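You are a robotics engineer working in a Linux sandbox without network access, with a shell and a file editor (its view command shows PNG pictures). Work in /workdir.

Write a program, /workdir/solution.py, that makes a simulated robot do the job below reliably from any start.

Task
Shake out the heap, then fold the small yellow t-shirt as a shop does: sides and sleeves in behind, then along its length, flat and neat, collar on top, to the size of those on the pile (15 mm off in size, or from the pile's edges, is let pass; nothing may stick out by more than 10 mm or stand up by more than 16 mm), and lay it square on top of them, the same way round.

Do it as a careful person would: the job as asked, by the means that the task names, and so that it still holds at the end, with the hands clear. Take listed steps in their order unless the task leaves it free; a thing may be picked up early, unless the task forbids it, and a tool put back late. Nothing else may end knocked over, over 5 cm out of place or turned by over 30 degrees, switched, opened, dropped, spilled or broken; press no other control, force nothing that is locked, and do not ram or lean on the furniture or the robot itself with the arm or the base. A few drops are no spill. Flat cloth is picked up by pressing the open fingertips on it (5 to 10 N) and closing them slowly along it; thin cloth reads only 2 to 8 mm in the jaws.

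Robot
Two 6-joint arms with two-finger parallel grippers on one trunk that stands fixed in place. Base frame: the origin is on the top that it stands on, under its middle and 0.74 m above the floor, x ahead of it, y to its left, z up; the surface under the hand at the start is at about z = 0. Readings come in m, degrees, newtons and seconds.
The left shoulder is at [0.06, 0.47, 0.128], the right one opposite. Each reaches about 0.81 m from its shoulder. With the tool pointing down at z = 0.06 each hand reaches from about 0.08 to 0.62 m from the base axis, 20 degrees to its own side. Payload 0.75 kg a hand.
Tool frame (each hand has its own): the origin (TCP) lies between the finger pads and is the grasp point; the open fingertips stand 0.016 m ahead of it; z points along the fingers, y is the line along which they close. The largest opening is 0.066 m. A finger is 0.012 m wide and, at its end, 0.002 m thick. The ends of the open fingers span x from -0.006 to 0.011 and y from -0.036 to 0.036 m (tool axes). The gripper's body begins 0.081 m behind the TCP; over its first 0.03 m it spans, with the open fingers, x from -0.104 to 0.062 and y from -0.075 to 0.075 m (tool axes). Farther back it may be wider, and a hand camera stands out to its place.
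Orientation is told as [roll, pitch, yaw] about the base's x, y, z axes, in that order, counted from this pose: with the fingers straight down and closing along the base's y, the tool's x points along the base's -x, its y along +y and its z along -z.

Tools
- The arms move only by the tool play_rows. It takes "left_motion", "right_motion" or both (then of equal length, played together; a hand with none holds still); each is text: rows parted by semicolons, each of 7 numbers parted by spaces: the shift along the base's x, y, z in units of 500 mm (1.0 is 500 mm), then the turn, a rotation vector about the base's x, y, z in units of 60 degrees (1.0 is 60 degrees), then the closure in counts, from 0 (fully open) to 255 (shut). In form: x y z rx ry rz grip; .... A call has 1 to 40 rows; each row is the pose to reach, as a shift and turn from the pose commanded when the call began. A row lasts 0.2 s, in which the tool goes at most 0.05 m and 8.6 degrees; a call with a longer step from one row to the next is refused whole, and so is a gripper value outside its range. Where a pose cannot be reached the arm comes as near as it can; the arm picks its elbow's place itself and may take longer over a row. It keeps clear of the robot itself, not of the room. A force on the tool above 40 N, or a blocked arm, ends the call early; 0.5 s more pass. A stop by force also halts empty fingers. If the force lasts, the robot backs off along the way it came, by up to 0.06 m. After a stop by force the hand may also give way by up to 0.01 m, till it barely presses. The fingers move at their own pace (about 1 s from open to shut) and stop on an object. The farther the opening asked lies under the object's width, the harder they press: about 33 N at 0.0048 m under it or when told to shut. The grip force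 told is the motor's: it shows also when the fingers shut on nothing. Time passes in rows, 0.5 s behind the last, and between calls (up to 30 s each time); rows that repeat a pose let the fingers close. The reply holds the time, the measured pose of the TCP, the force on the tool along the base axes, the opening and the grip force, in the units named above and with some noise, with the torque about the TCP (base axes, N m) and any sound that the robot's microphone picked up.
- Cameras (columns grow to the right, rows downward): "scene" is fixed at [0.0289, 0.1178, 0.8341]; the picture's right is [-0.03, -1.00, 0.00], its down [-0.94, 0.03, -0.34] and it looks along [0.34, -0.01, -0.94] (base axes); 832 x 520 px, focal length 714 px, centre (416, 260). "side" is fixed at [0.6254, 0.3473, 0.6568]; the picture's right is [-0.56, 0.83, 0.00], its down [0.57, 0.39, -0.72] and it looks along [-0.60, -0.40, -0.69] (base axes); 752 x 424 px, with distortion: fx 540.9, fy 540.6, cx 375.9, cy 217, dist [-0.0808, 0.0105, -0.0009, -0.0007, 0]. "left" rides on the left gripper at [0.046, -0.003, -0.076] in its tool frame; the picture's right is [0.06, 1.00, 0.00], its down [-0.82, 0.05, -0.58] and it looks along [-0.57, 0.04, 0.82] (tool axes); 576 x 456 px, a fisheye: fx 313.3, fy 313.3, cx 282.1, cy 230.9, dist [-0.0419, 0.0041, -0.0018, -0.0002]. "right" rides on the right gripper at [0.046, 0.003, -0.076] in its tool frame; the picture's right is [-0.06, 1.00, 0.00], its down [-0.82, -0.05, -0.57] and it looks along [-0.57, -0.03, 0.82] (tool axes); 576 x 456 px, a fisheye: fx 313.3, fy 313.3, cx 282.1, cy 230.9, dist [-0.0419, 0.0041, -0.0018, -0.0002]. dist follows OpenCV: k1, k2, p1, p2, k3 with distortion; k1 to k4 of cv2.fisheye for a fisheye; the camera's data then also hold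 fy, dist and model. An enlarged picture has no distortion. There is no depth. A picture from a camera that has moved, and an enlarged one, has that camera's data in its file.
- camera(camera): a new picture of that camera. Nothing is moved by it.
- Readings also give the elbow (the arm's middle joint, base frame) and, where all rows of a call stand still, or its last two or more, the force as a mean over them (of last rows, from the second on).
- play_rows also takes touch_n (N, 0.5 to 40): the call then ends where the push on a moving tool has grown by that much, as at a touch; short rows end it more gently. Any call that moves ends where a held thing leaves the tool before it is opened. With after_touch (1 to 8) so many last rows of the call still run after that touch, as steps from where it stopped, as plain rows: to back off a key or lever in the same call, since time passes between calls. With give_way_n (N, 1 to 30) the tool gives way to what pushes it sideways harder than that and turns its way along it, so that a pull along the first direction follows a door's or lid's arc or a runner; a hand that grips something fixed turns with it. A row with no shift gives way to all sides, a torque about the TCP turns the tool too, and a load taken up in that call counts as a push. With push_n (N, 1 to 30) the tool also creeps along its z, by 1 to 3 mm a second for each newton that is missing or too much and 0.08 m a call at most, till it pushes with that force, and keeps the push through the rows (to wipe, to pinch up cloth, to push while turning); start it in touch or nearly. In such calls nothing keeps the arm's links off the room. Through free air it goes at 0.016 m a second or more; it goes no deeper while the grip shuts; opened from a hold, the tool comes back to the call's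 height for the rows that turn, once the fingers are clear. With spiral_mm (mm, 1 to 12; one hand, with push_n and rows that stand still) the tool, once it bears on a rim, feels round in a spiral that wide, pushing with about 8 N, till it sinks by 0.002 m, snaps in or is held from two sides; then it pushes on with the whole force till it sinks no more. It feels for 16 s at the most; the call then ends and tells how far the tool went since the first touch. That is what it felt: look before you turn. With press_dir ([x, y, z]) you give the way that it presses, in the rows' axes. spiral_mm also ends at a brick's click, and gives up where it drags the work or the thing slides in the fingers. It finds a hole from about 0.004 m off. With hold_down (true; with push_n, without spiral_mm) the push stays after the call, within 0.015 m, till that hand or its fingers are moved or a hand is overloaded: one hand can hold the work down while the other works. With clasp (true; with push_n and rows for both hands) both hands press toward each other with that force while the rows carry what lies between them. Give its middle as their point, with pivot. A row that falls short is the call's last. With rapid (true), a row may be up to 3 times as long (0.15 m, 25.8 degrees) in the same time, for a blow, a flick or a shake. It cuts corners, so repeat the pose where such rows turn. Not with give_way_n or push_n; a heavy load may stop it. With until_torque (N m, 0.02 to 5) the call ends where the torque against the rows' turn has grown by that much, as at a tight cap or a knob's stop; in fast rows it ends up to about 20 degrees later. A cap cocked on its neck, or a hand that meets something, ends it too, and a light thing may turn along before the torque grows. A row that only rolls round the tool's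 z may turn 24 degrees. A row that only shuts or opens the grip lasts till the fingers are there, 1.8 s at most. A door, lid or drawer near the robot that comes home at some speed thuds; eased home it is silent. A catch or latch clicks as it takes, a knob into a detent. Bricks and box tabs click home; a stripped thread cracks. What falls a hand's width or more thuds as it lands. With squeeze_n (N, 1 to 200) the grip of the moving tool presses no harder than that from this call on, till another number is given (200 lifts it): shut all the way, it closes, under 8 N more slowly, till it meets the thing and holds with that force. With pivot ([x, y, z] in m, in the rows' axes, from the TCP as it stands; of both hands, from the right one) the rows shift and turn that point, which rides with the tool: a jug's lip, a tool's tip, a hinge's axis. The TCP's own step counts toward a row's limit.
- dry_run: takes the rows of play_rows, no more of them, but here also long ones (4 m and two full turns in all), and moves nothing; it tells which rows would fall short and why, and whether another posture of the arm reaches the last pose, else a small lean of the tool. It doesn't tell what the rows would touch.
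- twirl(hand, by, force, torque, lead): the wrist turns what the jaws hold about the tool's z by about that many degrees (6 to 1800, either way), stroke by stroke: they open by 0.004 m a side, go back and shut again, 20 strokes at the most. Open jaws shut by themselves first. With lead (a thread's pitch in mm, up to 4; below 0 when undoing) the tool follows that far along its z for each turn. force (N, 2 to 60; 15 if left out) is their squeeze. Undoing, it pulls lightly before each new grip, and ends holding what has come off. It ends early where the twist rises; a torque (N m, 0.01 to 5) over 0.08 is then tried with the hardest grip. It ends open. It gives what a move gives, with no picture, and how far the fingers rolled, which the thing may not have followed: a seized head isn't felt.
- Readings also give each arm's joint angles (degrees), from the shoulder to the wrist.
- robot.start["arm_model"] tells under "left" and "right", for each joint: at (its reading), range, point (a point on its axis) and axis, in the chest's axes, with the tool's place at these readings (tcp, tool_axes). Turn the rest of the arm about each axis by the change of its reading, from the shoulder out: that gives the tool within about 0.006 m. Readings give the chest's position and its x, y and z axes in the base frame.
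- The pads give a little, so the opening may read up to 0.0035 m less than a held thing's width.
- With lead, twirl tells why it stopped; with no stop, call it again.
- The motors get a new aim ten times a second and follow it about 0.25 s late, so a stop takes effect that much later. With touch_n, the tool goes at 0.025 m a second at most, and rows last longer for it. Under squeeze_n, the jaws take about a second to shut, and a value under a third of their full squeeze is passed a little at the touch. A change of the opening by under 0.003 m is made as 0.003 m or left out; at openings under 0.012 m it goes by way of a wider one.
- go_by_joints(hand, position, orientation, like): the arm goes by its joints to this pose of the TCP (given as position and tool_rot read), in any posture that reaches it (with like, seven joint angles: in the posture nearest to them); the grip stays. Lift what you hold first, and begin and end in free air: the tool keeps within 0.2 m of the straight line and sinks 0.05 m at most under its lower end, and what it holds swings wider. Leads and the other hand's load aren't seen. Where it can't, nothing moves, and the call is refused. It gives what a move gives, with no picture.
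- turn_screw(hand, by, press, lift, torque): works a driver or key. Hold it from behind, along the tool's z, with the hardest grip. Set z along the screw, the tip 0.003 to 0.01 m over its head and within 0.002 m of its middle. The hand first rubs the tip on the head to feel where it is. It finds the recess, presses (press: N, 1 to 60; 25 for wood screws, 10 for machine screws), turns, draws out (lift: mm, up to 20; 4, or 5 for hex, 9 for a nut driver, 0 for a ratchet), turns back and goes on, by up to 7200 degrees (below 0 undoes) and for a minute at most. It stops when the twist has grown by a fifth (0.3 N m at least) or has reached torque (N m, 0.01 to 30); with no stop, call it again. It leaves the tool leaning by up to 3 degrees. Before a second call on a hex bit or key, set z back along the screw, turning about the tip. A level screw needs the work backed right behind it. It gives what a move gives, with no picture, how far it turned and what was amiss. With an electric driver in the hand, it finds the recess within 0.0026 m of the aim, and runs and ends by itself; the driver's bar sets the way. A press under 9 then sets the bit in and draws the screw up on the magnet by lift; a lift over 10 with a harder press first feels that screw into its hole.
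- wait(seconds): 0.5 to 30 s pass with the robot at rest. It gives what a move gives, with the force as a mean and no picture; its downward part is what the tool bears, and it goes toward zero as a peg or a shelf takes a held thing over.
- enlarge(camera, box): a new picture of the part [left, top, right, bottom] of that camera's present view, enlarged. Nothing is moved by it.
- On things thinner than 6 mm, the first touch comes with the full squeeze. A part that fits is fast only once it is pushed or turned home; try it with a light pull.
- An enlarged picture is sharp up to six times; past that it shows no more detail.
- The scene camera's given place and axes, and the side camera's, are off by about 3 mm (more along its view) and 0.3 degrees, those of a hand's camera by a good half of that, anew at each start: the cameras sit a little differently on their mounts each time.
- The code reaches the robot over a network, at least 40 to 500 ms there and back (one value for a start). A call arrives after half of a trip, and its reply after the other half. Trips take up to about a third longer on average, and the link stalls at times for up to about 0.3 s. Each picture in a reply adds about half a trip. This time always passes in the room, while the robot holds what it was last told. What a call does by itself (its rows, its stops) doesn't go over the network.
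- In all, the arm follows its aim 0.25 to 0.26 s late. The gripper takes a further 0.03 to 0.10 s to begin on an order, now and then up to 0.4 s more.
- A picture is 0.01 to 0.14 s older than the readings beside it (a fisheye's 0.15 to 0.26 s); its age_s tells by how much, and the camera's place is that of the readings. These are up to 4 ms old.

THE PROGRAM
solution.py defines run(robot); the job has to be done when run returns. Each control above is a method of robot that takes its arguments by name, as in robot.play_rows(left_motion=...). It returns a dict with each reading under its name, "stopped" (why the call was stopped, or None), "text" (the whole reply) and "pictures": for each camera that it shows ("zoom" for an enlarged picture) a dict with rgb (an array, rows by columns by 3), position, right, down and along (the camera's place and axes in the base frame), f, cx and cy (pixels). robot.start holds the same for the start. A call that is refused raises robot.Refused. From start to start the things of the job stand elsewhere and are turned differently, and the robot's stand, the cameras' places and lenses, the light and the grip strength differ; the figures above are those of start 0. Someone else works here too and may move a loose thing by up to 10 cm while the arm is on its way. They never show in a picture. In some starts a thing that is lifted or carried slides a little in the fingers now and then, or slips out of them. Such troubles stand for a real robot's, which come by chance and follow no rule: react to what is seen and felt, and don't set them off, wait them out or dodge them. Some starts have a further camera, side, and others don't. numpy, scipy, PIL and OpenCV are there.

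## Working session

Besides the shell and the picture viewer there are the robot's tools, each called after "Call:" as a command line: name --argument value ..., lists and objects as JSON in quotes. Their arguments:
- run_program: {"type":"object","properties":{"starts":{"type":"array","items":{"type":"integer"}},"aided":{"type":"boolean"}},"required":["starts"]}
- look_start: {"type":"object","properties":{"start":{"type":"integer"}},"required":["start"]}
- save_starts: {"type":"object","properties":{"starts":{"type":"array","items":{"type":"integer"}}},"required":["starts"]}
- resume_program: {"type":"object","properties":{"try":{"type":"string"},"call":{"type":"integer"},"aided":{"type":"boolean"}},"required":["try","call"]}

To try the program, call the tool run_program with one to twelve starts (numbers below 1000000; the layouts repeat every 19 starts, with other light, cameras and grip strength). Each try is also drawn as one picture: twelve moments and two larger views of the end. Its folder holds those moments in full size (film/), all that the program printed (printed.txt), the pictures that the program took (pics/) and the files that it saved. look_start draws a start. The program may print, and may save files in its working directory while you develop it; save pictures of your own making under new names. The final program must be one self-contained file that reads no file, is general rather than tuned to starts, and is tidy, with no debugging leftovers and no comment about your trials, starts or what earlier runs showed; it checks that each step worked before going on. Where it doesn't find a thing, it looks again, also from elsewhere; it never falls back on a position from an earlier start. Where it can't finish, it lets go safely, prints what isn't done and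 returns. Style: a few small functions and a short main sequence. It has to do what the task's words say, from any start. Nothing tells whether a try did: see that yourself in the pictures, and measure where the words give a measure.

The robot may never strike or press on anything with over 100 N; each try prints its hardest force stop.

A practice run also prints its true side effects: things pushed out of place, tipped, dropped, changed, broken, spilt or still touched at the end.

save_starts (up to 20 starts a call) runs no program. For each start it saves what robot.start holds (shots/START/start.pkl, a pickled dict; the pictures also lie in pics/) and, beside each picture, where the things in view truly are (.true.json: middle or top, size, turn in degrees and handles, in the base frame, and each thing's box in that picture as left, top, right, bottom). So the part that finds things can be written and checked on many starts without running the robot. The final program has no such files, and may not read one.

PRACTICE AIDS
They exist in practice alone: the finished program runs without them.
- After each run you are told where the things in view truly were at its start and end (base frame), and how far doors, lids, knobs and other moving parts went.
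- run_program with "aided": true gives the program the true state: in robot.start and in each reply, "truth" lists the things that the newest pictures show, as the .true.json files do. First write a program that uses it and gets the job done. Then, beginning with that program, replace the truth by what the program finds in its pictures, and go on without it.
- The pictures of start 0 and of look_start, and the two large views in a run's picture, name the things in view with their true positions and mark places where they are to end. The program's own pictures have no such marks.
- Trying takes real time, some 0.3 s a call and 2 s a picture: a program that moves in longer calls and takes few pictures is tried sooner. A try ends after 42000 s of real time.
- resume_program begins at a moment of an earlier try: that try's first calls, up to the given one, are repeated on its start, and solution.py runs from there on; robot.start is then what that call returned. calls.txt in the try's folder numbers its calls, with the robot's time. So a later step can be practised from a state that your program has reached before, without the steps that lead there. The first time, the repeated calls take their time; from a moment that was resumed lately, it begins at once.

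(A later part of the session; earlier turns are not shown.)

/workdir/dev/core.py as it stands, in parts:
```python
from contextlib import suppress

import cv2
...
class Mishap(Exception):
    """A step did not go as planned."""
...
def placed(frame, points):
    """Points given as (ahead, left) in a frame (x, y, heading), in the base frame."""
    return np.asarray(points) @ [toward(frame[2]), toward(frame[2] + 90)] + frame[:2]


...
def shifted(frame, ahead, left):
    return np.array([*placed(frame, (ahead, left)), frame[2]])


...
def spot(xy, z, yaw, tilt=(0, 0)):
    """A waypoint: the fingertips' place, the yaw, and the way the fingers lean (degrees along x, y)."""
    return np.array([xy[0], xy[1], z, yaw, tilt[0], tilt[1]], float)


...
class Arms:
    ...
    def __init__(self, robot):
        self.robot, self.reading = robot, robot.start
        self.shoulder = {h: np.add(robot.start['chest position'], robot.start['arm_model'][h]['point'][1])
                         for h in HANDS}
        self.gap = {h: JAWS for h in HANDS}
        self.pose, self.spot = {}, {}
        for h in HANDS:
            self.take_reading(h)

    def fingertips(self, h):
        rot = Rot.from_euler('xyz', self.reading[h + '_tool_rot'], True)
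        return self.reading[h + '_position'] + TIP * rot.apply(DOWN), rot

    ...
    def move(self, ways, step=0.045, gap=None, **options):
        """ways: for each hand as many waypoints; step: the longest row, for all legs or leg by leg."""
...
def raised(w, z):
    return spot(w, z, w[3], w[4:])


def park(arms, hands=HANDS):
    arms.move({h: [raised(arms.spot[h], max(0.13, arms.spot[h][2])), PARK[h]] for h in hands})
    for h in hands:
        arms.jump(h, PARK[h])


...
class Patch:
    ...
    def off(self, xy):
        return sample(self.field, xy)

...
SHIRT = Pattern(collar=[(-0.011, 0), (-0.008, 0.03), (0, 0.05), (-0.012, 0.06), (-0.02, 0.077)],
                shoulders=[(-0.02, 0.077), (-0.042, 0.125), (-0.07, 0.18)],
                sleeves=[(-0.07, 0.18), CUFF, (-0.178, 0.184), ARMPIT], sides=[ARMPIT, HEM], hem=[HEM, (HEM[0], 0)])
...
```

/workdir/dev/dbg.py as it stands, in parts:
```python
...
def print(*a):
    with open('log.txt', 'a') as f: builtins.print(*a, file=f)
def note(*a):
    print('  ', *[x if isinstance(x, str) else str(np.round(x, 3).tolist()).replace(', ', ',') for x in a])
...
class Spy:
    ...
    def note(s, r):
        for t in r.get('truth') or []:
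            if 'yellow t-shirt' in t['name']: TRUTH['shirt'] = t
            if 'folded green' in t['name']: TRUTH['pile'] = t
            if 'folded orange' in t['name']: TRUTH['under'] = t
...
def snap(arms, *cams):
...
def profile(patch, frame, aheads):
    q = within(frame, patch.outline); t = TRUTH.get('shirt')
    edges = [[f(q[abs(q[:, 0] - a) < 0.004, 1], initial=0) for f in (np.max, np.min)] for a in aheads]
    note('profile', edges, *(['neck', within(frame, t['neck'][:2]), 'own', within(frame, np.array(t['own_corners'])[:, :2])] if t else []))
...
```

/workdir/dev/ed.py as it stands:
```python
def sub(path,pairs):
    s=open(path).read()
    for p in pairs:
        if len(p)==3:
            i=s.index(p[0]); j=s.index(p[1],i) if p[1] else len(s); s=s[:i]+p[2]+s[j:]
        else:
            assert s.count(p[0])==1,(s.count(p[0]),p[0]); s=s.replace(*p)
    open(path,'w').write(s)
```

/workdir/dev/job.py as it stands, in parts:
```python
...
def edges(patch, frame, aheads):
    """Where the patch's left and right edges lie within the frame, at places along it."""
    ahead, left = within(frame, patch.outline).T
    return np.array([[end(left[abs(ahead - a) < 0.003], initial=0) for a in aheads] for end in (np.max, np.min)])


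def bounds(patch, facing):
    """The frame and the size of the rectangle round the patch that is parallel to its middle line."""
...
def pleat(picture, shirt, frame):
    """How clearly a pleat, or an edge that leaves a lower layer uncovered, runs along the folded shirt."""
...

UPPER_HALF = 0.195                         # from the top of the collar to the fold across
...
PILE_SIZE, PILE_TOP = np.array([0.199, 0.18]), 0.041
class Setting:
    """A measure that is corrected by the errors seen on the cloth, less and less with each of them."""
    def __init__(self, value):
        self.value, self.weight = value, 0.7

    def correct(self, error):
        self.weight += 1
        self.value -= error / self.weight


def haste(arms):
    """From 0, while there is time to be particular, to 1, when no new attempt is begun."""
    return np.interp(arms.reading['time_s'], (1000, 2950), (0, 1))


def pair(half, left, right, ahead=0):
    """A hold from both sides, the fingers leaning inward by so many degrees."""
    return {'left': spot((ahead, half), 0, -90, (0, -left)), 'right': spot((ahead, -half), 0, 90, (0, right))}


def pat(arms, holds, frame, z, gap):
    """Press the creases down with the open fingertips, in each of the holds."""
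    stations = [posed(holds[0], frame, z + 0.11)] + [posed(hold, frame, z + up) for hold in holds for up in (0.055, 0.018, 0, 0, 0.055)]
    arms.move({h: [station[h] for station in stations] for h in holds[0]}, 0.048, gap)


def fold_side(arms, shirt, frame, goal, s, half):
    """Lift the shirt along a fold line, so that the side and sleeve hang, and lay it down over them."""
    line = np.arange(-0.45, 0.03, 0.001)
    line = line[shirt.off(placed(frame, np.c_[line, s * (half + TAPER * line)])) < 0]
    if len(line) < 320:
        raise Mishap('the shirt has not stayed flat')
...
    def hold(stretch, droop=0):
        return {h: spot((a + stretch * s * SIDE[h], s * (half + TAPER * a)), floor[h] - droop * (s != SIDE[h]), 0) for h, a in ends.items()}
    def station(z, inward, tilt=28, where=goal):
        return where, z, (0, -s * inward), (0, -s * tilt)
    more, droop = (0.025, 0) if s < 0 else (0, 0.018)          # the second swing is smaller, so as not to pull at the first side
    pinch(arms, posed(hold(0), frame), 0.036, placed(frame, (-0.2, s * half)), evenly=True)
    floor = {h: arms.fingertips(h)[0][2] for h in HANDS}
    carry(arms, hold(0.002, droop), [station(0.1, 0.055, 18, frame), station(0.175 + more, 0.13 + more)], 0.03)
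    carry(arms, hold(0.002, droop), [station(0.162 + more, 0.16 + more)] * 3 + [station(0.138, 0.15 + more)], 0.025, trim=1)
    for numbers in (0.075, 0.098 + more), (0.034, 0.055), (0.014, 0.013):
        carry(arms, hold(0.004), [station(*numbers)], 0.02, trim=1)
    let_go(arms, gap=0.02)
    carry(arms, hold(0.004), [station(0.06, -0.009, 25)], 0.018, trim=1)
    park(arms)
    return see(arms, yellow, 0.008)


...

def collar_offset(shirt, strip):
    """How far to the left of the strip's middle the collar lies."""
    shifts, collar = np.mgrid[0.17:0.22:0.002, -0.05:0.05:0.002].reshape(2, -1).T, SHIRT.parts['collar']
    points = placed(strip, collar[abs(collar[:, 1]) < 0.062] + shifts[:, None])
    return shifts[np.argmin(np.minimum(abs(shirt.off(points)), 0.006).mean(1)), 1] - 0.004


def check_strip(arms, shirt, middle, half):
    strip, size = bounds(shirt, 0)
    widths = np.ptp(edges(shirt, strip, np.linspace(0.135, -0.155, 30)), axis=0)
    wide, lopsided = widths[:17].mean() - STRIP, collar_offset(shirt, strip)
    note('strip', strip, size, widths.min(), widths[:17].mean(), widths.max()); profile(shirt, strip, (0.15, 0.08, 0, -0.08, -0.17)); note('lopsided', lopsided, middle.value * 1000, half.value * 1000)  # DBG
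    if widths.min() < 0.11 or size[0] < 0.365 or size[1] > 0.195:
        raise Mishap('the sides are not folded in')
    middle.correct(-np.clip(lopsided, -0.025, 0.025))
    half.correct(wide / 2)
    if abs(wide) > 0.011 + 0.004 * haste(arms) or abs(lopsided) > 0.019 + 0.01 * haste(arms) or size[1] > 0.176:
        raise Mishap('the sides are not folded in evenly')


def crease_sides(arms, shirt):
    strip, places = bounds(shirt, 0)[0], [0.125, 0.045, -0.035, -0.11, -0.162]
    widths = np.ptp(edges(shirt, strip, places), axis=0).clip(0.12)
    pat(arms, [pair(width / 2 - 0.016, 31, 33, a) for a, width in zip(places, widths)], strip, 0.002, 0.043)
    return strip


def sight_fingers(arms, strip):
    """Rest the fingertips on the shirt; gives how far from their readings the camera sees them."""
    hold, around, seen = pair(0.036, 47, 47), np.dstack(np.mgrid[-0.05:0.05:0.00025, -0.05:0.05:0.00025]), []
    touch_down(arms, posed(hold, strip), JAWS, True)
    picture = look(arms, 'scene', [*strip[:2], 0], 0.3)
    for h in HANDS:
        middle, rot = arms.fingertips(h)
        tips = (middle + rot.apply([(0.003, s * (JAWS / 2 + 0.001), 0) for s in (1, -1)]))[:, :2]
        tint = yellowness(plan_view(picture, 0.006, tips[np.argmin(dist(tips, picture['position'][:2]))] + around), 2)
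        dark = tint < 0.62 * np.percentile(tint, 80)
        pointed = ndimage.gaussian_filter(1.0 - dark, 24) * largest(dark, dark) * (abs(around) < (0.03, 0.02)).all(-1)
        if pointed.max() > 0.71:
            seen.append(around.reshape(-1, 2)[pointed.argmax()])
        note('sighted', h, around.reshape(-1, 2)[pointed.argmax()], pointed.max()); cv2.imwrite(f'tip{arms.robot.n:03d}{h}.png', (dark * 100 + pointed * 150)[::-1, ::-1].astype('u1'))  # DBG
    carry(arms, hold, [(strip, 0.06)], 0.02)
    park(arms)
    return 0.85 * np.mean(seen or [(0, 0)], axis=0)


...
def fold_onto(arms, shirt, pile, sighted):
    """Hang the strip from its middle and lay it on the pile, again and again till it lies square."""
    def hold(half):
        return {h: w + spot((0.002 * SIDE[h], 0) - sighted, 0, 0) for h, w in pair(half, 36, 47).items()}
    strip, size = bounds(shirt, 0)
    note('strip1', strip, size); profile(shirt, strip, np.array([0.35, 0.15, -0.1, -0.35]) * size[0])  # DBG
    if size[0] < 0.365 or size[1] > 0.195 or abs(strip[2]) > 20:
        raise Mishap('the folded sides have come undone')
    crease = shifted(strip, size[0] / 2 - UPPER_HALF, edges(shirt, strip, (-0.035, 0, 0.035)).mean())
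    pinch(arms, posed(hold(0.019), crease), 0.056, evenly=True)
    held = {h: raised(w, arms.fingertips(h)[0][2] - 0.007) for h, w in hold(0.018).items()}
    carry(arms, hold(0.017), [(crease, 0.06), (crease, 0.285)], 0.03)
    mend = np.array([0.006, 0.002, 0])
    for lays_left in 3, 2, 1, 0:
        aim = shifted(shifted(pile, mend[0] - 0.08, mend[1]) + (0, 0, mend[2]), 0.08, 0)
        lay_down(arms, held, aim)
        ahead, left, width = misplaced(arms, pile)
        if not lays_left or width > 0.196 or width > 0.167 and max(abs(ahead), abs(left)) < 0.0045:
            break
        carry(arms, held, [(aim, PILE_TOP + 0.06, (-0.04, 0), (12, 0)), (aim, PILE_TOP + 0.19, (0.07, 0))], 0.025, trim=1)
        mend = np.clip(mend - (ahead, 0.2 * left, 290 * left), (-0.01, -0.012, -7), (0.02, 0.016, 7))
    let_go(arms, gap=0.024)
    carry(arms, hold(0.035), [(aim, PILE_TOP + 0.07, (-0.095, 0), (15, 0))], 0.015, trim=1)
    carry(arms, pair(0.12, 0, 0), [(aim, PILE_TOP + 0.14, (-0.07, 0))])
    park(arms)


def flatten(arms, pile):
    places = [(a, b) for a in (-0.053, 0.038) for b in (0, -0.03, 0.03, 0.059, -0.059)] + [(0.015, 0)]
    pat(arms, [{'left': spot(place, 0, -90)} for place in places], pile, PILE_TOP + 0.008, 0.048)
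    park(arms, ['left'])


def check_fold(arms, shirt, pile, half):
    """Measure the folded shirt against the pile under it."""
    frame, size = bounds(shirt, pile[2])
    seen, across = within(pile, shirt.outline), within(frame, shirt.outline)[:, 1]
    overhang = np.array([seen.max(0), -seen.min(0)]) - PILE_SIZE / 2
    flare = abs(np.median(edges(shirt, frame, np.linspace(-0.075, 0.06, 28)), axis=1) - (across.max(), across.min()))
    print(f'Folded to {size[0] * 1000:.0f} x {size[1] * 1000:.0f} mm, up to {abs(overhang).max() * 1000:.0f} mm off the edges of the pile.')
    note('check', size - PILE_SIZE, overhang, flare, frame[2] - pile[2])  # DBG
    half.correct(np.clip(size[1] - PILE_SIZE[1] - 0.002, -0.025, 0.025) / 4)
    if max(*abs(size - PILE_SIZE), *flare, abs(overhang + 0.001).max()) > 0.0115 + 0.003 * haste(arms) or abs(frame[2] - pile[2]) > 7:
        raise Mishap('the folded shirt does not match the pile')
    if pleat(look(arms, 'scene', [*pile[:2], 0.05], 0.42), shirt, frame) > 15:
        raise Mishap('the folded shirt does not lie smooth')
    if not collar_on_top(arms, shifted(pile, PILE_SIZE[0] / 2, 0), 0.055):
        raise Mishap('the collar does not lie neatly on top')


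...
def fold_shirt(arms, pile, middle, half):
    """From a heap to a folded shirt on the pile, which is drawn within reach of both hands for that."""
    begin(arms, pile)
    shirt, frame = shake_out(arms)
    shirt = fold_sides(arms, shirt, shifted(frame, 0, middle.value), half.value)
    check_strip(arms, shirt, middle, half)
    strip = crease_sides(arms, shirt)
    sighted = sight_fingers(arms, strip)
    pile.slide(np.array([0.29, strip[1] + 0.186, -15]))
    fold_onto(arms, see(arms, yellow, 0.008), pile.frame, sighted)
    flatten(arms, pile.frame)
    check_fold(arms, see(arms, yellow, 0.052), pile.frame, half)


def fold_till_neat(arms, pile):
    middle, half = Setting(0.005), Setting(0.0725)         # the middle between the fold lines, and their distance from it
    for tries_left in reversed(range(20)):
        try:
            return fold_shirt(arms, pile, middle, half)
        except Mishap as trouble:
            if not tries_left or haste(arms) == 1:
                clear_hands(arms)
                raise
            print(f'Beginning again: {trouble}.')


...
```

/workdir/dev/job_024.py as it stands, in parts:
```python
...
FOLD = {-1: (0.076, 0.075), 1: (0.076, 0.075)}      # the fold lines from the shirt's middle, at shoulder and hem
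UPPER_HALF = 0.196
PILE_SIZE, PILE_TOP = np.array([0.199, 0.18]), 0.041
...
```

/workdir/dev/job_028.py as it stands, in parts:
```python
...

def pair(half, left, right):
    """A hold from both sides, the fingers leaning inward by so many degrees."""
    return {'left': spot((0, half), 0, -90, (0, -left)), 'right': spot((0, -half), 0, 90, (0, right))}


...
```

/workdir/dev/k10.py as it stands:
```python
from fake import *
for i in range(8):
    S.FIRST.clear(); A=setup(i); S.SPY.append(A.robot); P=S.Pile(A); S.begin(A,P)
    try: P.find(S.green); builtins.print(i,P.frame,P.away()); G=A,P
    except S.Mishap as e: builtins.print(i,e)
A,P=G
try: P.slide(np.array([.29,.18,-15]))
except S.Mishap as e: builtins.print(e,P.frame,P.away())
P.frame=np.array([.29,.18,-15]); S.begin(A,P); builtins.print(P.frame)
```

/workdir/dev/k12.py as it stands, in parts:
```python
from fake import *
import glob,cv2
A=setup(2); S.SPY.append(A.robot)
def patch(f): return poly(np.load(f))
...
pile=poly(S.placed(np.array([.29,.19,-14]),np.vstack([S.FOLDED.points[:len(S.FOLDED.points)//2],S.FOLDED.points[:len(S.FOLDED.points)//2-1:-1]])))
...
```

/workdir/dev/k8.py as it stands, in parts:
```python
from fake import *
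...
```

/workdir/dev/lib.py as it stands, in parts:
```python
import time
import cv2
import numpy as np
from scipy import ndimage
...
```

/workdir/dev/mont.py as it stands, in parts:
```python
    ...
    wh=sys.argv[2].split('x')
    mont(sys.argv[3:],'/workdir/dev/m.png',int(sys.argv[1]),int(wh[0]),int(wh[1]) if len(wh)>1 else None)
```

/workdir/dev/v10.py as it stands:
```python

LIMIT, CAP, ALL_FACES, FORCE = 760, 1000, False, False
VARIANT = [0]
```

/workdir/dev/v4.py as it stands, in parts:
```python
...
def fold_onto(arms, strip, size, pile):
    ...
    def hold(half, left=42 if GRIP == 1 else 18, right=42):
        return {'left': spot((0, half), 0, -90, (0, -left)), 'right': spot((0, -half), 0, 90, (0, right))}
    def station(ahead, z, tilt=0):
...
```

```bash
cd /workdir; for s in 035_start3929 035_start5835 036_start5835; do echo $s; grep -E "^#.*(crease_sides|sight_fingers|touch_down|fold_onto/pinch)" runs/$s/log.txt | tail -14 | sed 's/| l [^|]*//' | cut -c1-130; done; cat dev/k7.py; sed -n 30,60p dev/fake.py
```

```text
035_start3929
#99 260.1s/1879 crease_sides/pat | r [152,-87,57] e[-2,-5,-13] F[-1,0,-4] w42.9
#100 262.6s/1881 sight_fingers/touch_down | r [314,-62,33] e[-2,-1,-3] F[1,1,3] w66.1
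#101 264.1s/1889 touch_down/settle | r [316,-61,14] e[-3,-2,-1] F[-4,-4,6] w65.7
#102 266.4s/1913 touch_down/settle | r [316,-61,3] e[-2,-1,10] F[-3,-3,6] w65.7
#103 268.7s/1935 touch_down/settle | r [316,-61,3] e[1,3,10] F[1,3,6] w66.1
#106 271.7s/1963 sight_fingers | r [314,-62,60] e[-5,-5,-10] F[-1,0,-5] w66.1
#107 275.9s/1965 sight_fingers/park | r [200,-300,200] e[2,0,3] F[4,4,2] w66.1
#108 277.1s/1966 fold_shirt/sight_fingers/park/jump 
#109 278.2s/1967 fold_shirt/sight_fingers/park/jump | r [200,-300,200] e[0,0,-2] F[3,4,3] w66.1
#119 305.6s/1991 pinch/touch_down | r [321,-41,33] e[-1,0,-4] F[2,1,2] w55.9
#120 307.1s/1997 touch_down/settle | r [323,-41,14] e[-2,-1,-3] F[-4,-4,7] w55.9
#121 309.4s/2014 touch_down/settle | r [323,-41,3] e[-2,-1,8] F[-2,-4,7] w55.9
#122 311.8s/2036 touch_down/settle | r [323,-41,3] e[1,3,8] F[1,1,8] w55.9
#123 315.1s/2067 fold_onto/pinch/shut | r [323,-41,3] e[0,1,6] F[-4,-3,10] w3.8
035_start5835
#72 163.5s/1241 crease_sides/pat | r [155,-87,57] e[-2,-6,-12] F[-1,0,-4] w43.2
#73 165.8s/1242 sight_fingers/touch_down | r [317,-62,33] e[-1,0,-2] F[0,-1,3] w66.0
#74 167.2s/1248 touch_down/settle | r [318,-62,14] e[-4,-3,-6] F[-4,-4,3] w66.0
#75 169.3s/1274 touch_down/settle | r [318,-62,3] e[-2,-1,3] F[-5,-4,8] w65.6
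#76 171.4s/1300 touch_down/settle | r [318,-62,3] e[0,4,-1] F[-1,0,10] w66.0
#79 173.7s/1326 sight_fingers | r [317,-62,60] e[-5,-3,-23] F[1,0,-4] w66.0
#80 177.5s/1328 sight_fingers/park | r [200,-300,200] e[2,3,-10] F[4,3,1] w66.0
#81 178.5s/1329 fold_shirt/sight_fingers/park/jump 
#82 179.5s/1329 fold_shirt/sight_fingers/park/jump | r [200,-300,200] e[-1,-1,-7] F[0,0,-4] w66.0
#92 204.3s/1359 pinch/touch_down | r [309,-44,33] e[0,-2,-2] F[1,1,2] w55.9
#93 205.7s/1366 touch_down/settle | r [309,-42,14] e[-4,-4,-5] F[-2,-3,3] w55.9
#94 207.8s/1393 touch_down/settle | r [309,-42,3] e[-3,-2,1] F[-4,-5,8] w55.8
#95 209.9s/1418 touch_down/settle | r [309,-42,3] e[-1,3,-2] F[0,-1,9] w55.9
#96 216.7s/1527 fold_onto/pinch/shut | r [309,-42,3] e[3,-1,-3] F[-1,-3,10] w6.6
036_start5835
#72 160.0s/1932 crease_sides/pat | r [155,-81,57] e[-3,-6,-12] F[-1,0,-4] w42.7
#73 162.4s/1934 sight_fingers/touch_down | r [317,-54,33] e[0,-1,-1] F[2,0,3] w65.6
#74 163.7s/1951 touch_down/settle | r [317,-53,14] e[-4,-3,-6] F[-4,-3,2] w65.6
#75 165.9s/2003 touch_down/settle | r [317,-53,3] e[-2,-1,2] F[-4,-5,7] w65.3
#76 168.0s/2078 touch_down/settle | r [317,-53,3] e[0,4,-2] F[2,1,9] w65.6
#79 170.2s/2137 sight_fingers | r [317,-54,60] e[-5,-4,-24] F[0,1,-4] w65.6
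#80 173.9s/2139 sight_fingers/park | r [200,-300,200] e[2,3,-9] F[3,3,2] w65.6
#81 174.9s/2140 fold_shirt/sight_fingers/park/jump 
#82 175.9s/2141 fold_shirt/sight_fingers/park/jump | r [200,-300,200] e[-1,-2,-7] F[1,0,-4] w65.6
#92 200.5s/2168 pinch/touch_down | r [308,-32,33] e[1,-3,-2] F[1,1,2] w55.8
#93 202.0s/2185 touch_down/settle | r [307,-29,14] e[-4,-4,-5] F[-3,-2,2] w55.8
#94 204.1s/2232 touch_down/settle | r [307,-29,3] e[-2,-2,1] F[-5,-5,8] w55.3
#95 206.3s/2287 touch_down/settle | r [307,-29,3] e[-1,3,-1] F[-2,0,8] w55.8
#96 213.1s/2583 fold_onto/pinch/shut | r [307,-29,3] e[3,-1,-2] F[-1,-2,10] w7.1
from fake import *
A=setup(2); S.SPY.append(A.robot); S.touch_pictures=lambda *a:0
pa=A.play
def play(rows,**k):
    if len(rows)==2:
        g=[];o=[]
        for (a,_),(b,_) in zip(*rows.values()):
            P=[];oo=[]
            for h,w in zip(rows,(a,b)):
                p,r=A.pose_at(h,w); P.append(p+r.apply([[.104,y,z] for y in np.linspace(-.03,.03,7) for z in (.081,.096,.111)]))
                z=r.apply(S.DOWN); oo+=[np.degrees(np.arccos(min(1,-z[2]))),1000*S.dist(p+S.TIP*z,w[:3])]
            g.append(((P[0][:,1].min()-P[1][:,1].max()),S.dist(P[0][:,None],P[1]).min())); o.append(oo)
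        builtins.print(np.round(a[:3],3),np.round(np.min(g,0)*1000).astype(int).tolist(),np.round(np.min(o,0))[::2],np.round(np.max(o,0)))
    pa(rows,**k)
A.play=play
for st,p in [([.32,-.004,0],[.29,.19,-14])]:
  st,p=np.array(st),np.array(p)
  S.see=lambda *a,**k:rect(p+[0.0,.015,0],-.1,.1,.088)
  S.pat(A,[S.pair(w/2-.016,31,33,a) for a,w in zip([0.125, 0.045, -0.035, -0.11, -0.162],[.15,.14,.13,.12,.12])],st,.002,.043); S.sight_fingers(A,st); S.fold_onto(A,rect(st,-.195,.195,.075),p,np.zeros(2)); builtins.print()
print(''.join(l for l in open('log.txt') if '!!' in l), A.reading['time_s'])
                rel=S.near_angle(yaw-S.heading(p-sh),0)
                wr=p+r.apply([0,0,.2])-sh
                if np.hypot(*wr[:2])<.165: notes[h+' wrist']=round(np.hypot(*wr[:2]),3)
                if abs(rel)>135: notes[h+' roll']=round(rel)
                pp,pr=p,r
            s.put(h,p,r); s.st[h+'_grip_width']=max(.003,.066*(1-v[6]/255))
        s.st['time_s']+=.2*len(rows)+.7
        return dict(s.st,text=str(notes) if notes else '')
    def enlarge(s,camera,box): return {'pictures':{'zoom':s.start['pictures'][camera]}}
    def camera(s,camera): return {'pictures':{camera:s.start['pictures'][camera]}}
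def setup(i=6):
    os.makedirs('/tmp/fk',exist_ok=True); os.chdir('/tmp/fk'); open('log.txt','w')
    r=S.Spy(Fake(i)); A=r.arms=S.Arms(r)
    for h in S.HANDS: A.jump(h,S.PARK[h])
    return A
def poly(pts):
    import cv2
    m=np.zeros(S.GRID.shape[:2],'u1'); cv2.fillPoly(m,[S.to_map(pts).astype('i4')],1); return S.Patch(m>0)
def flat(frame):
    h=S.SHIRT.points[:len(S.SHIRT.points)//2]; return poly(S.placed(frame,np.vstack([h,h[::-1]*[1,-1]])))
def rect(frame,a0,a1,w=.09): return poly(S.placed(frame,[(a0,w),(a1,w),(a1,-w),(a0,-w)]))
```

```bash
cd /workdir; cp dev/job.py dev/job_036.py; cat > /tmp/e.py <<'EOF'
import sys; sys.path.insert(0,'/workdir/dev')
from ed import sub
sub('/workdir/dev/core.py',[("from contextlib import suppress\n","import time\nfrom contextlib import suppress\n"),
("        self.robot, self.reading = robot, robot.start\n","        self.robot, self.reading, self.began = robot, robot.start, time.time()\n")])
sub('/workdir/dev/job.py',[
("UPPER_HALF = 0.195 ", "UPPER_HALF = 0.196 "),
("self.value, self.weight = value, 0.7","self.value, self.weight = value, 1"),
("    return np.interp(arms.reading['time_s'], (1000, 2950), (0, 1))",
 "    return max(np.interp(arms.reading['time_s'], (1000, 3500), (0, 1)), np.interp(time.time() - arms.began, (14000, 32000), (0, 1)))"),
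("def pat(arms","def fold_side(",""),
("def collar_offset","def sight_fingers",
'''def collar_offset(shirt, strip):
    """How far to the left of the strip's middle the collar lies."""
    shifts, collar = np.mgrid[0.17:0.22:0.001, -0.05:0.05:0.002].reshape(2, -1).T, SHIRT.parts['collar']
    points = placed(strip, collar[abs(collar[:, 1]) < 0.056] * (1, 0.9) + shifts[:, None])
    return shifts[np.argmin(np.minimum(abs(shirt.off(points)), 0.008).mean(1)), 1] - 0.003


def check_strip(arms, shirt, middle, half):
    """Measure the shirt with its sides folded in; gives its frame."""
    strip, size = bounds(shirt, 0)
    left, right = edges(shirt, strip, np.linspace(0.155, -0.155, 32))
    width, lopsided = np.median((left - right)[:19]), collar_offset(shirt, strip) - np.median((left + right)[:19]) / 2
    note('strip', strip, size, min(left - right), width, max(left - right)); profile(shirt, strip, (0.15, 0.08, 0, -0.08, -0.17)); note('lopsided', lopsided, middle.value * 1000, half.value * 1000)  # DBG
    if min(left - right) < 0.11 or size[0] < 0.365 or size[1] > 0.195:
        raise Mishap('the sides are not folded in')
    print(f'Sides folded in to {width * 1000:.0f} mm, the collar {lopsided * 1000:+.0f} mm from the middle.')
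    middle.correct(-np.clip(lopsided, -0.02, 0.02))
    half.correct((width - STRIP) / 2)
    if haste(arms) < 1 and (abs(width - STRIP) > 0.011 or abs(lopsided) > 0.018 or size[1] > 0.176):
        raise Mishap('the sides are not folded in evenly')
    return strip


'''),
("        if not lays_left or width > 0.196 or width > 0.167 and max(abs(ahead), abs(left)) < 0.0045:",
 "        if not lays_left or width > 0.189 or width > 0.167 and abs(ahead) < 0.005 and abs(left) + abs(width - 0.176) / 2 < 0.009:"),
("def flatten(","def check_fold",
'''def flatten(arms, pile):
    """Pat the folded shirt down with the open fingertips."""
    places = placed(pile, [(a, b) for a in (-0.053, 0.038) for b in (0, -0.03, 0.03, 0.059, -0.059)] + [(0.015, 0)])
    pats = [spot(xy, PILE_TOP + up, pile[2] - 90) for xy in places for up in (0.063, 0.026, 0.008, 0.008, 0.063)]
    arms.move({'left': [raised(pats[0], 0.16)] + pats}, 0.048, 0.048)
    park(arms, ['left'])


'''),
("    half.correct(np.clip(size[1]","    if pleat(",
'''    excess = size - PILE_SIZE - 0.002                      # an outline is seen a millimetre too wide all round
    half.correct(np.clip(excess[1], -0.025, 0.025) / 4)
    if max(*abs(excess), *flare - 0.001, abs(overhang).max()) > 0.011 + 0.003 * haste(arms) or abs(frame[2] - pile[2]) > 7:
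        raise Mishap('the folded shirt does not match the pile')
'''),
("shifted(frame, 0, middle.value), half.value)\n    check_strip(arms, shirt, middle, half)\n    strip = crease_sides(arms, shirt)\n",
 "shifted(frame, 0, middle.value) + (0, 0, 1), half.value)\n    strip = check_strip(arms, shirt, middle, half)\n"),
("Setting(0.005), Setting(0.0725) ", "Setting(0.004), Setting(0.0725) "),
])
EOF
python3 /tmp/e.py; cat dev/core.py dev/job.py dev/dbg.py dev/v10.py > solution.py; cd dev; python3 k12.py | tail -22; python3 k8.py | tail -5; python3 k10.py | tail; cd ..; cat > dev/final.sh <<'EOF'
cd /workdir; cat dev/core.py dev/job.py | grep -v '# DBG' > solution.py; python3 -c "import solution"; grep -n "note(\|snap(" solution.py; wc solution.py
EOF
```

```text
   lopsided -0.002 0 76.0
Sides folded in to 152 mm, the collar -2 mm from the middle.
   settle left 13.999 13.999 [6.225,-6.225] [-0.0,-0.0] [0.001,0.0]
   settle right 13.999 13.999 [6.225,-6.225] [0.0,0.0] [0.005,-0.0]
   sighted left [-0.002,0.013] 0.591
   sighted right [0.022,-0.018] 0.829
   pile scene [0.291,0.191,-13.51] [1.0,1.0,1.0] 0.03
   pile scene [0.291,0.191,-13.51] [1.0,1.0,1.0] 0.03
   strip1 [0.322,-0.008,3.221] [0.389,0.165]
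   profile [[0.081,-0.082],[0.074,-0.077],[0.076,-0.076],[0.071,-0.07]]
   settle left 14.002 14.002 [6.532,-6.531] [-0.0,-0.0] [0.001,-0.003]
   settle right 13.999 13.999 [6.225,-6.225] [0.0,0.0] [0.001,0.003]
   misplaced 0.094 -0.086 0.085
   misplaced 0.094 -0.086 0.085
   misplaced 0.094 -0.086 0.085
   misplaced 0.094 -0.086 0.085
   packet [0.289,0.191,-13.994] [0.193,0.171] [-0.099,-0.086] [0.094,0.085] [0.291,0.191,-13.51]
   profile [[0.084,-0.086],[0.083,-0.084],[0.082,-0.081]]
Folded to 193 x 171 mm, up to 5 mm off the edges of the pile.
   check [-0.006,-0.009] [[-0.005,-0.005],[-0.001,-0.004]] [0.002,0.003] -0.513
   CHECK FAILED the folded shirt does not match the pile
 246.79999999999998
15 [  0.38   0.46 -15.  ] [[0.3, 0.26, -6.0], [0.38, 0.46, -28.0]] [ 2.400e-01 -3.000e-02 -7.054e+01] 0.0
16 [  0.43   0.47 -24.  ] [[0.3, 0.26, -6.0], [0.36, 0.26, -6.0], [0.43, 0.47, -37.0]] [ 6.000e-02 -3.000e-02 -8.912e+01] 0.0
17 [ 0.35  0.37 23.  ] [[0.3, 0.26, -6.0], [0.36, 0.26, -6.0], [0.35, 0.37, 10.0]] [ 6.000e-02 -3.000e-02 -8.912e+01] 0.0
18 [  0.34   0.39 -15.  ] [[0.3, 0.26, -6.0], [0.34, 0.39, -28.0]] [ 2.300e-01 -3.000e-02 -7.054e+01] 0.0
 390.9999999999998
0 the pile is not to be found
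1 [  0.35765287   0.47113581 -22.60916912] False
2 [  0.37333383   0.45937676 -16.22814641] False
3 [  0.32330514   0.40418354 -15.59511861] False
4 the pile is not to be found
5 [ 0.33185088  0.39540594 24.93720843] False
6 [  0.30111966   0.45167594 -12.35094036] False
7 [  0.41299525   0.38897185 -13.33622262] False
the pile would not slide [  0.41299523   0.38897181 -13.33615563] False
[  0.41299524   0.38897183 -13.33619771]
```

```bash
cd /workdir; sed -i 's/(14000, 32000)/(7000, 14500)/' dev/job.py; sh dev/final.sh; cp solution.py dev/solution_037.py; sed -n '/^# -* folding/,/^# -* the pile/p' solution.py; head -5 runs/036_start5835/calls.txt | cut -c1-200; ls runs/036_start5835/pics | head -8; df -h /workdir | tail -1
```

```text
  941  5829 46095 solution.py
# ---------------------------------------------------------------- folding

UPPER_HALF = 0.196                         # from the top of the collar to the fold across
STRIP = 0.146                              # the width with the sides folded in; it spreads to the pile's when folded across
TAPER = 0.015                              # the fold lines close in toward the hem, so that it hides under the shoulders
PILE_SIZE, PILE_TOP = np.array([0.199, 0.18]), 0.041


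class Setting:
    """A measure that is corrected by the errors seen on the cloth, less and less with each of them."""

    def __init__(self, value):
        self.value, self.weight = value, 1

    def correct(self, error):
        self.weight += 1
        self.value -= error / self.weight


def haste(arms):
    """From 0, while there is time to be particular, to 1, when no new attempt is begun."""
    return max(np.interp(arms.reading['time_s'], (1000, 3500), (0, 1)), np.interp(time.time() - arms.began, (7000, 14500), (0, 1)))


def pair(half, left, right, ahead=0):
    """A hold from both sides, the fingers leaning inward by so many degrees."""
    return {'left': spot((ahead, half), 0, -90, (0, -left)), 'right': spot((ahead, -half), 0, 90, (0, right))}


def fold_side(arms, shirt, frame, goal, s, half):
    """Lift the shirt along a fold line, so that the side and sleeve hang, and lay it down over them."""
    line = np.arange(-0.45, 0.03, 0.001)
    line = line[shirt.off(placed(frame, np.c_[line, s * (half + TAPER * line)])) < 0]
    if len(line) < 320:
        raise Mishap('the shirt has not stayed flat')
    ends, floor = dict(zip(HANDS[::s], (line[-1] - 0.036, line[0] + 0.027))), dict.fromkeys(HANDS, 0)
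    def hold(stretch, droop=0):
        return {h: spot((a + stretch * s * SIDE[h], s * (half + TAPER * a)), floor[h] - droop * (s != SIDE[h]), 0) for h, a in ends.items()}
    def station(z, inward, tilt=28, where=goal):
        return where, z, (0, -s * inward), (0, -s * tilt)
    more, droop = (0.025, 0) if s < 0 else (0, 0.018)          # the second swing is smaller, so as not to pull at the first side
    pinch(arms, posed(hold(0), frame), 0.036, placed(frame, (-0.2, s * half)), evenly=True)
    floor = {h: arms.fingertips(h)[0][2] for h in HANDS}
    carry(arms, hold(0.002, droop), [station(0.1, 0.055, 18, frame), station(0.175 + more, 0.13 + more)], 0.03)
    carry(arms, hold(0.002, droop), [station(0.162 + more, 0.16 + more)] * 3 + [station(0.138, 0.15 + more)], 0.025, trim=1)
    for numbers in (0.075, 0.098 + more), (0.034, 0.055), (0.014, 0.013):
        carry(arms, hold(0.004), [station(*numbers)], 0.02, trim=1)
    let_go(arms, gap=0.02)
    carry(arms, hold(0.004), [station(0.06, -0.009, 25)], 0.018, trim=1)
    park(arms)
    return see(arms, yellow, 0.008)


def fold_sides(arms, shirt, frame, half):
    """Fold both sides and sleeves in behind, at that distance from the frame's middle; gives the strip that is left."""
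    goal, along = np.array([FLAT[0], -0.004, 0]), np.linspace(-0.35, -0.06, 30)
    shirt = fold_side(arms, shirt, frame, goal, -1, half)
    middle = edges(shirt, goal, along)[1] + half + TAPER * along
    slope, offset = np.polyfit(along, middle, 1)
    frame = shifted(goal, 0, offset) + (0, 0, np.degrees(slope))
    if np.ptp(middle - slope * along) > 0.022 or not close_to(frame, goal, 0.045, 10):
        raise Mishap('the first side is not folded straight')
    return fold_side(arms, shirt, frame, frame, 1, half)


def collar_offset(shirt, strip):
    """How far to the left of the strip's middle the collar lies."""
    shifts, collar = np.mgrid[0.17:0.22:0.001, -0.05:0.05:0.002].reshape(2, -1).T, SHIRT.parts['collar']
    points = placed(strip, collar[abs(collar[:, 1]) < 0.056] * (1, 0.9) + shifts[:, None])
    return shifts[np.argmin(np.minimum(abs(shirt.off(points)), 0.008).mean(1)), 1] - 0.003


def check_strip(arms, shirt, middle, half):
    """Measure the shirt with its sides folded in; gives its frame."""
    strip, size = bounds(shirt, 0)
    left, right = edges(shirt, strip, np.linspace(0.155, -0.155, 32))
    width, lopsided = np.median((left - right)[:19]), collar_offset(shirt, strip) - np.median((left + right)[:19]) / 2
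    if min(left - right) < 0.11 or size[0] < 0.365 or size[1] > 0.195:
        raise Mishap('the sides are not folded in')
    print(f'Sides folded in to {width * 1000:.0f} mm, the collar {lopsided * 1000:+.0f} mm from the middle.')
    middle.correct(-np.clip(lopsided, -0.02, 0.02))
    half.correct((width - STRIP) / 2)
    if haste(arms) < 1 and (abs(width - STRIP) > 0.011 or abs(lopsided) > 0.018 or size[1] > 0.176):
        raise Mishap('the sides are not folded in evenly')
    return strip


def sight_fingers(arms, strip):
    """Rest the fingertips on the shirt; gives how far from their readings the camera sees them."""
    hold, around, seen = pair(0.036, 47, 47), np.dstack(np.mgrid[-0.05:0.05:0.00025, -0.05:0.05:0.00025]), []
    touch_down(arms, posed(hold, strip), JAWS, True)
    picture = look(arms, 'scene', [*strip[:2], 0], 0.3)
    for h in HANDS:
        middle, rot = arms.fingertips(h)
        tips = (middle + rot.apply([(0.003, s * (JAWS / 2 + 0.001), 0) for s in (1, -1)]))[:, :2]
        tint = yellowness(plan_view(picture, 0.006, tips[np.argmin(dist(tips, picture['position'][:2]))] + around), 2)
        dark = tint < 0.62 * np.percentile(tint, 80)
        pointed = ndimage.gaussian_filter(1.0 - dark, 24) * largest(dark, dark) * (abs(around) < (0.03, 0.02)).all(-1)
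        if pointed.max() > 0.71:
            seen.append(around.reshape(-1, 2)[pointed.argmax()])
    carry(arms, hold, [(strip, 0.06)], 0.02)
    park(arms)
    return 0.85 * np.mean(seen or [(0, 0)], axis=0)


def lay_down(arms, hold, frame):
    """Draw the hanging halves back over the pile's far edge, so that they land together, the hem half underneath."""
    def station(ahead, z, tilt=0):
        return frame, PILE_TOP + z, (ahead, 0), (tilt, 0)
    for stations in [(0.11, 0.23), (0.143, 0.21)], [(0.145, 0.172), (0.115, 0.16)], [(0.06, 0.138)], [(-0.006, 0.097, 5)]:
        carry(arms, hold, [station(*numbers) for numbers in stations], 0.022, trim=1)
    carry(arms, hold, [station(-0.05, 0.05, 12), station(-0.07, 0.022, 20)], 0.022, trim=0.6)


def misplaced(arms, pile):
    """How far ahead and to the left of its place the collar end lies, and its width, as seen past the hands."""
    seen = within(pile, see(arms, yellow, 0.058, CAMERAS[:2]).outline)
    ahead, left = seen[seen[:, 0] > 0.02].T
    if len(left) == 0 or not 0.13 < np.ptp(left) < 0.23:
        return 0, 0, PILE_SIZE[1]
    return 0.75 * (ahead.max() - 0.105), (left.max() + left.min()) / 2 + 0.002, np.ptp(left)


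def fold_onto(arms, shirt, pile, sighted):
    """Hang the strip from its middle and lay it on the pile, again and again till it lies square."""
    def hold(half):
        return {h: w + spot((0.002 * SIDE[h], 0) - sighted, 0, 0) for h, w in pair(half, 36, 47).items()}
    strip, size = bounds(shirt, 0)
    if size[0] < 0.365 or size[1] > 0.195 or abs(strip[2]) > 20:
        raise Mishap('the folded sides have come undone')
    crease = shifted(strip, size[0] / 2 - UPPER_HALF, edges(shirt, strip, (-0.035, 0, 0.035)).mean())
    pinch(arms, posed(hold(0.019), crease), 0.056, evenly=True)
    held = {h: raised(w, arms.fingertips(h)[0][2] - 0.007) for h, w in hold(0.018).items()}
    carry(arms, hold(0.017), [(crease, 0.06), (crease, 0.285)], 0.03)
    mend = np.array([0.006, 0.002, 0])
    for lays_left in 3, 2, 1, 0:
        aim = shifted(shifted(pile, mend[0] - 0.08, mend[1]) + (0, 0, mend[2]), 0.08, 0)
        lay_down(arms, held, aim)
        ahead, left, width = misplaced(arms, pile)
        if not lays_left or width > 0.189 or width > 0.167 and abs(ahead) < 0.005 and abs(left) + abs(width - 0.176) / 2 < 0.009:
            break
        carry(arms, held, [(aim, PILE_TOP + 0.06, (-0.04, 0), (12, 0)), (aim, PILE_TOP + 0.19, (0.07, 0))], 0.025, trim=1)
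        mend = np.clip(mend - (ahead, 0.2 * left, 290 * left), (-0.01, -0.012, -7), (0.02, 0.016, 7))
    let_go(arms, gap=0.024)
    carry(arms, hold(0.035), [(aim, PILE_TOP + 0.07, (-0.095, 0), (15, 0))], 0.015, trim=1)
    carry(arms, pair(0.12, 0, 0), [(aim, PILE_TOP + 0.14, (-0.07, 0))])
    park(arms)


def flatten(arms, pile):
    """Pat the folded shirt down with the open fingertips."""
    places = placed(pile, [(a, b) for a in (-0.053, 0.038) for b in (0, -0.03, 0.03, 0.059, -0.059)] + [(0.015, 0)])
    pats = [spot(xy, PILE_TOP + up, pile[2] - 90) for xy in places for up in (0.063, 0.026, 0.008, 0.008, 0.063)]
    arms.move({'left': [raised(pats[0], 0.16)] + pats}, 0.048, 0.048)
    park(arms, ['left'])


def check_fold(arms, shirt, pile, half):
    """Measure the folded shirt against the pile under it."""
    frame, size = bounds(shirt, pile[2])
    seen, across = within(pile, shirt.outline), within(frame, shirt.outline)[:, 1]
    overhang = np.array([seen.max(0), -seen.min(0)]) - PILE_SIZE / 2
    flare = abs(np.median(edges(shirt, frame, np.linspace(-0.075, 0.06, 28)), axis=1) - (across.max(), across.min()))
    print(f'Folded to {size[0] * 1000:.0f} x {size[1] * 1000:.0f} mm, up to {abs(overhang).max() * 1000:.0f} mm off the edges of the pile.')
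    excess = size - PILE_SIZE - 0.002                      # an outline is seen a millimetre too wide all round
    half.correct(np.clip(excess[1], -0.025, 0.025) / 4)
    if max(*abs(excess), *flare - 0.001, abs(overhang).max()) > 0.011 + 0.003 * haste(arms) or abs(frame[2] - pile[2]) > 7:
        raise Mishap('the folded shirt does not match the pile')
    if pleat(look(arms, 'scene', [*pile[:2], 0.05], 0.42), shirt, frame) > 15:
        raise Mishap('the folded shirt does not lie smooth')
    if not collar_on_top(arms, shifted(pile, PILE_SIZE[0] / 2, 0), 0.055):
        raise Mishap('the collar does not lie neatly on top')


def take_off(arms, pile):
    """Take a badly laid shirt away from the pile and put it down beside it."""
    for _ in range(4):
        shirt = see(arms, yellow, 0.03)
        if shirt.off(pile[None, :2])[0] > 0.085:
            return
        xy, z = placed(pile, (0.045, -0.045)), PILE_TOP + 0.004
        if shirt.off(xy[None])[0] > -0.01:
            xy = shirt.tip(dist(shirt.outline, pile[:2]))
            z = z * (abs(within(pile, xy)) < PILE_SIZE / 2 + 0.02).all()
        with suppress(Mishap):
            pinch(arms, {'left': spot(xy, z, -60)}, middle=shirt.middle)
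            draw_out(arms, xy, np.array([(0.15, -0.07), (0.5, -0.04)]))
        clear_hands(arms)


# ---------------------------------------------------------------- the pile
1 1.6 s go_by_joints
2 4.0 s go_by_joints
3 4.2 s camera
4 4.6 s camera
5 5.0 s camera
000_left.json
000_left.png
000_right.json
000_right.png
000_scene.json
000_scene.png
000_side.json
000_side.png
/dev/vda        252G  7.3G   74G   9% /
```

```bash
cd /workdir; cat > /tmp/e.py <<'EOF'
import sys; sys.path.insert(0,'/workdir/dev')
from ed import sub
sub('/workdir/dev/job.py',[("def pair(half, left, right, ahead=0):","def pair(half, left, right):"),("spot((ahead, half), 0, -90, (0, -left)), 'right': spot((ahead, -half)","spot((0, half), 0, -90, (0, -left)), 'right': spot((0, -half)")])
EOF
python3 /tmp/e.py; cat dev/core.py dev/job.py dev/dbg.py dev/v10.py > solution.py; (cd dev; python3 k12.py | tail -3); sh dev/final.sh; cp solution.py dev/solution_037.py
```

```text
   check [-0.006,-0.009] [[-0.005,-0.005],[-0.001,-0.004]] [0.002,0.003] -0.513
   CHECK FAILED the folded shirt does not match the pile
 246.79999999999998
  941  5828 46078 solution.py
```

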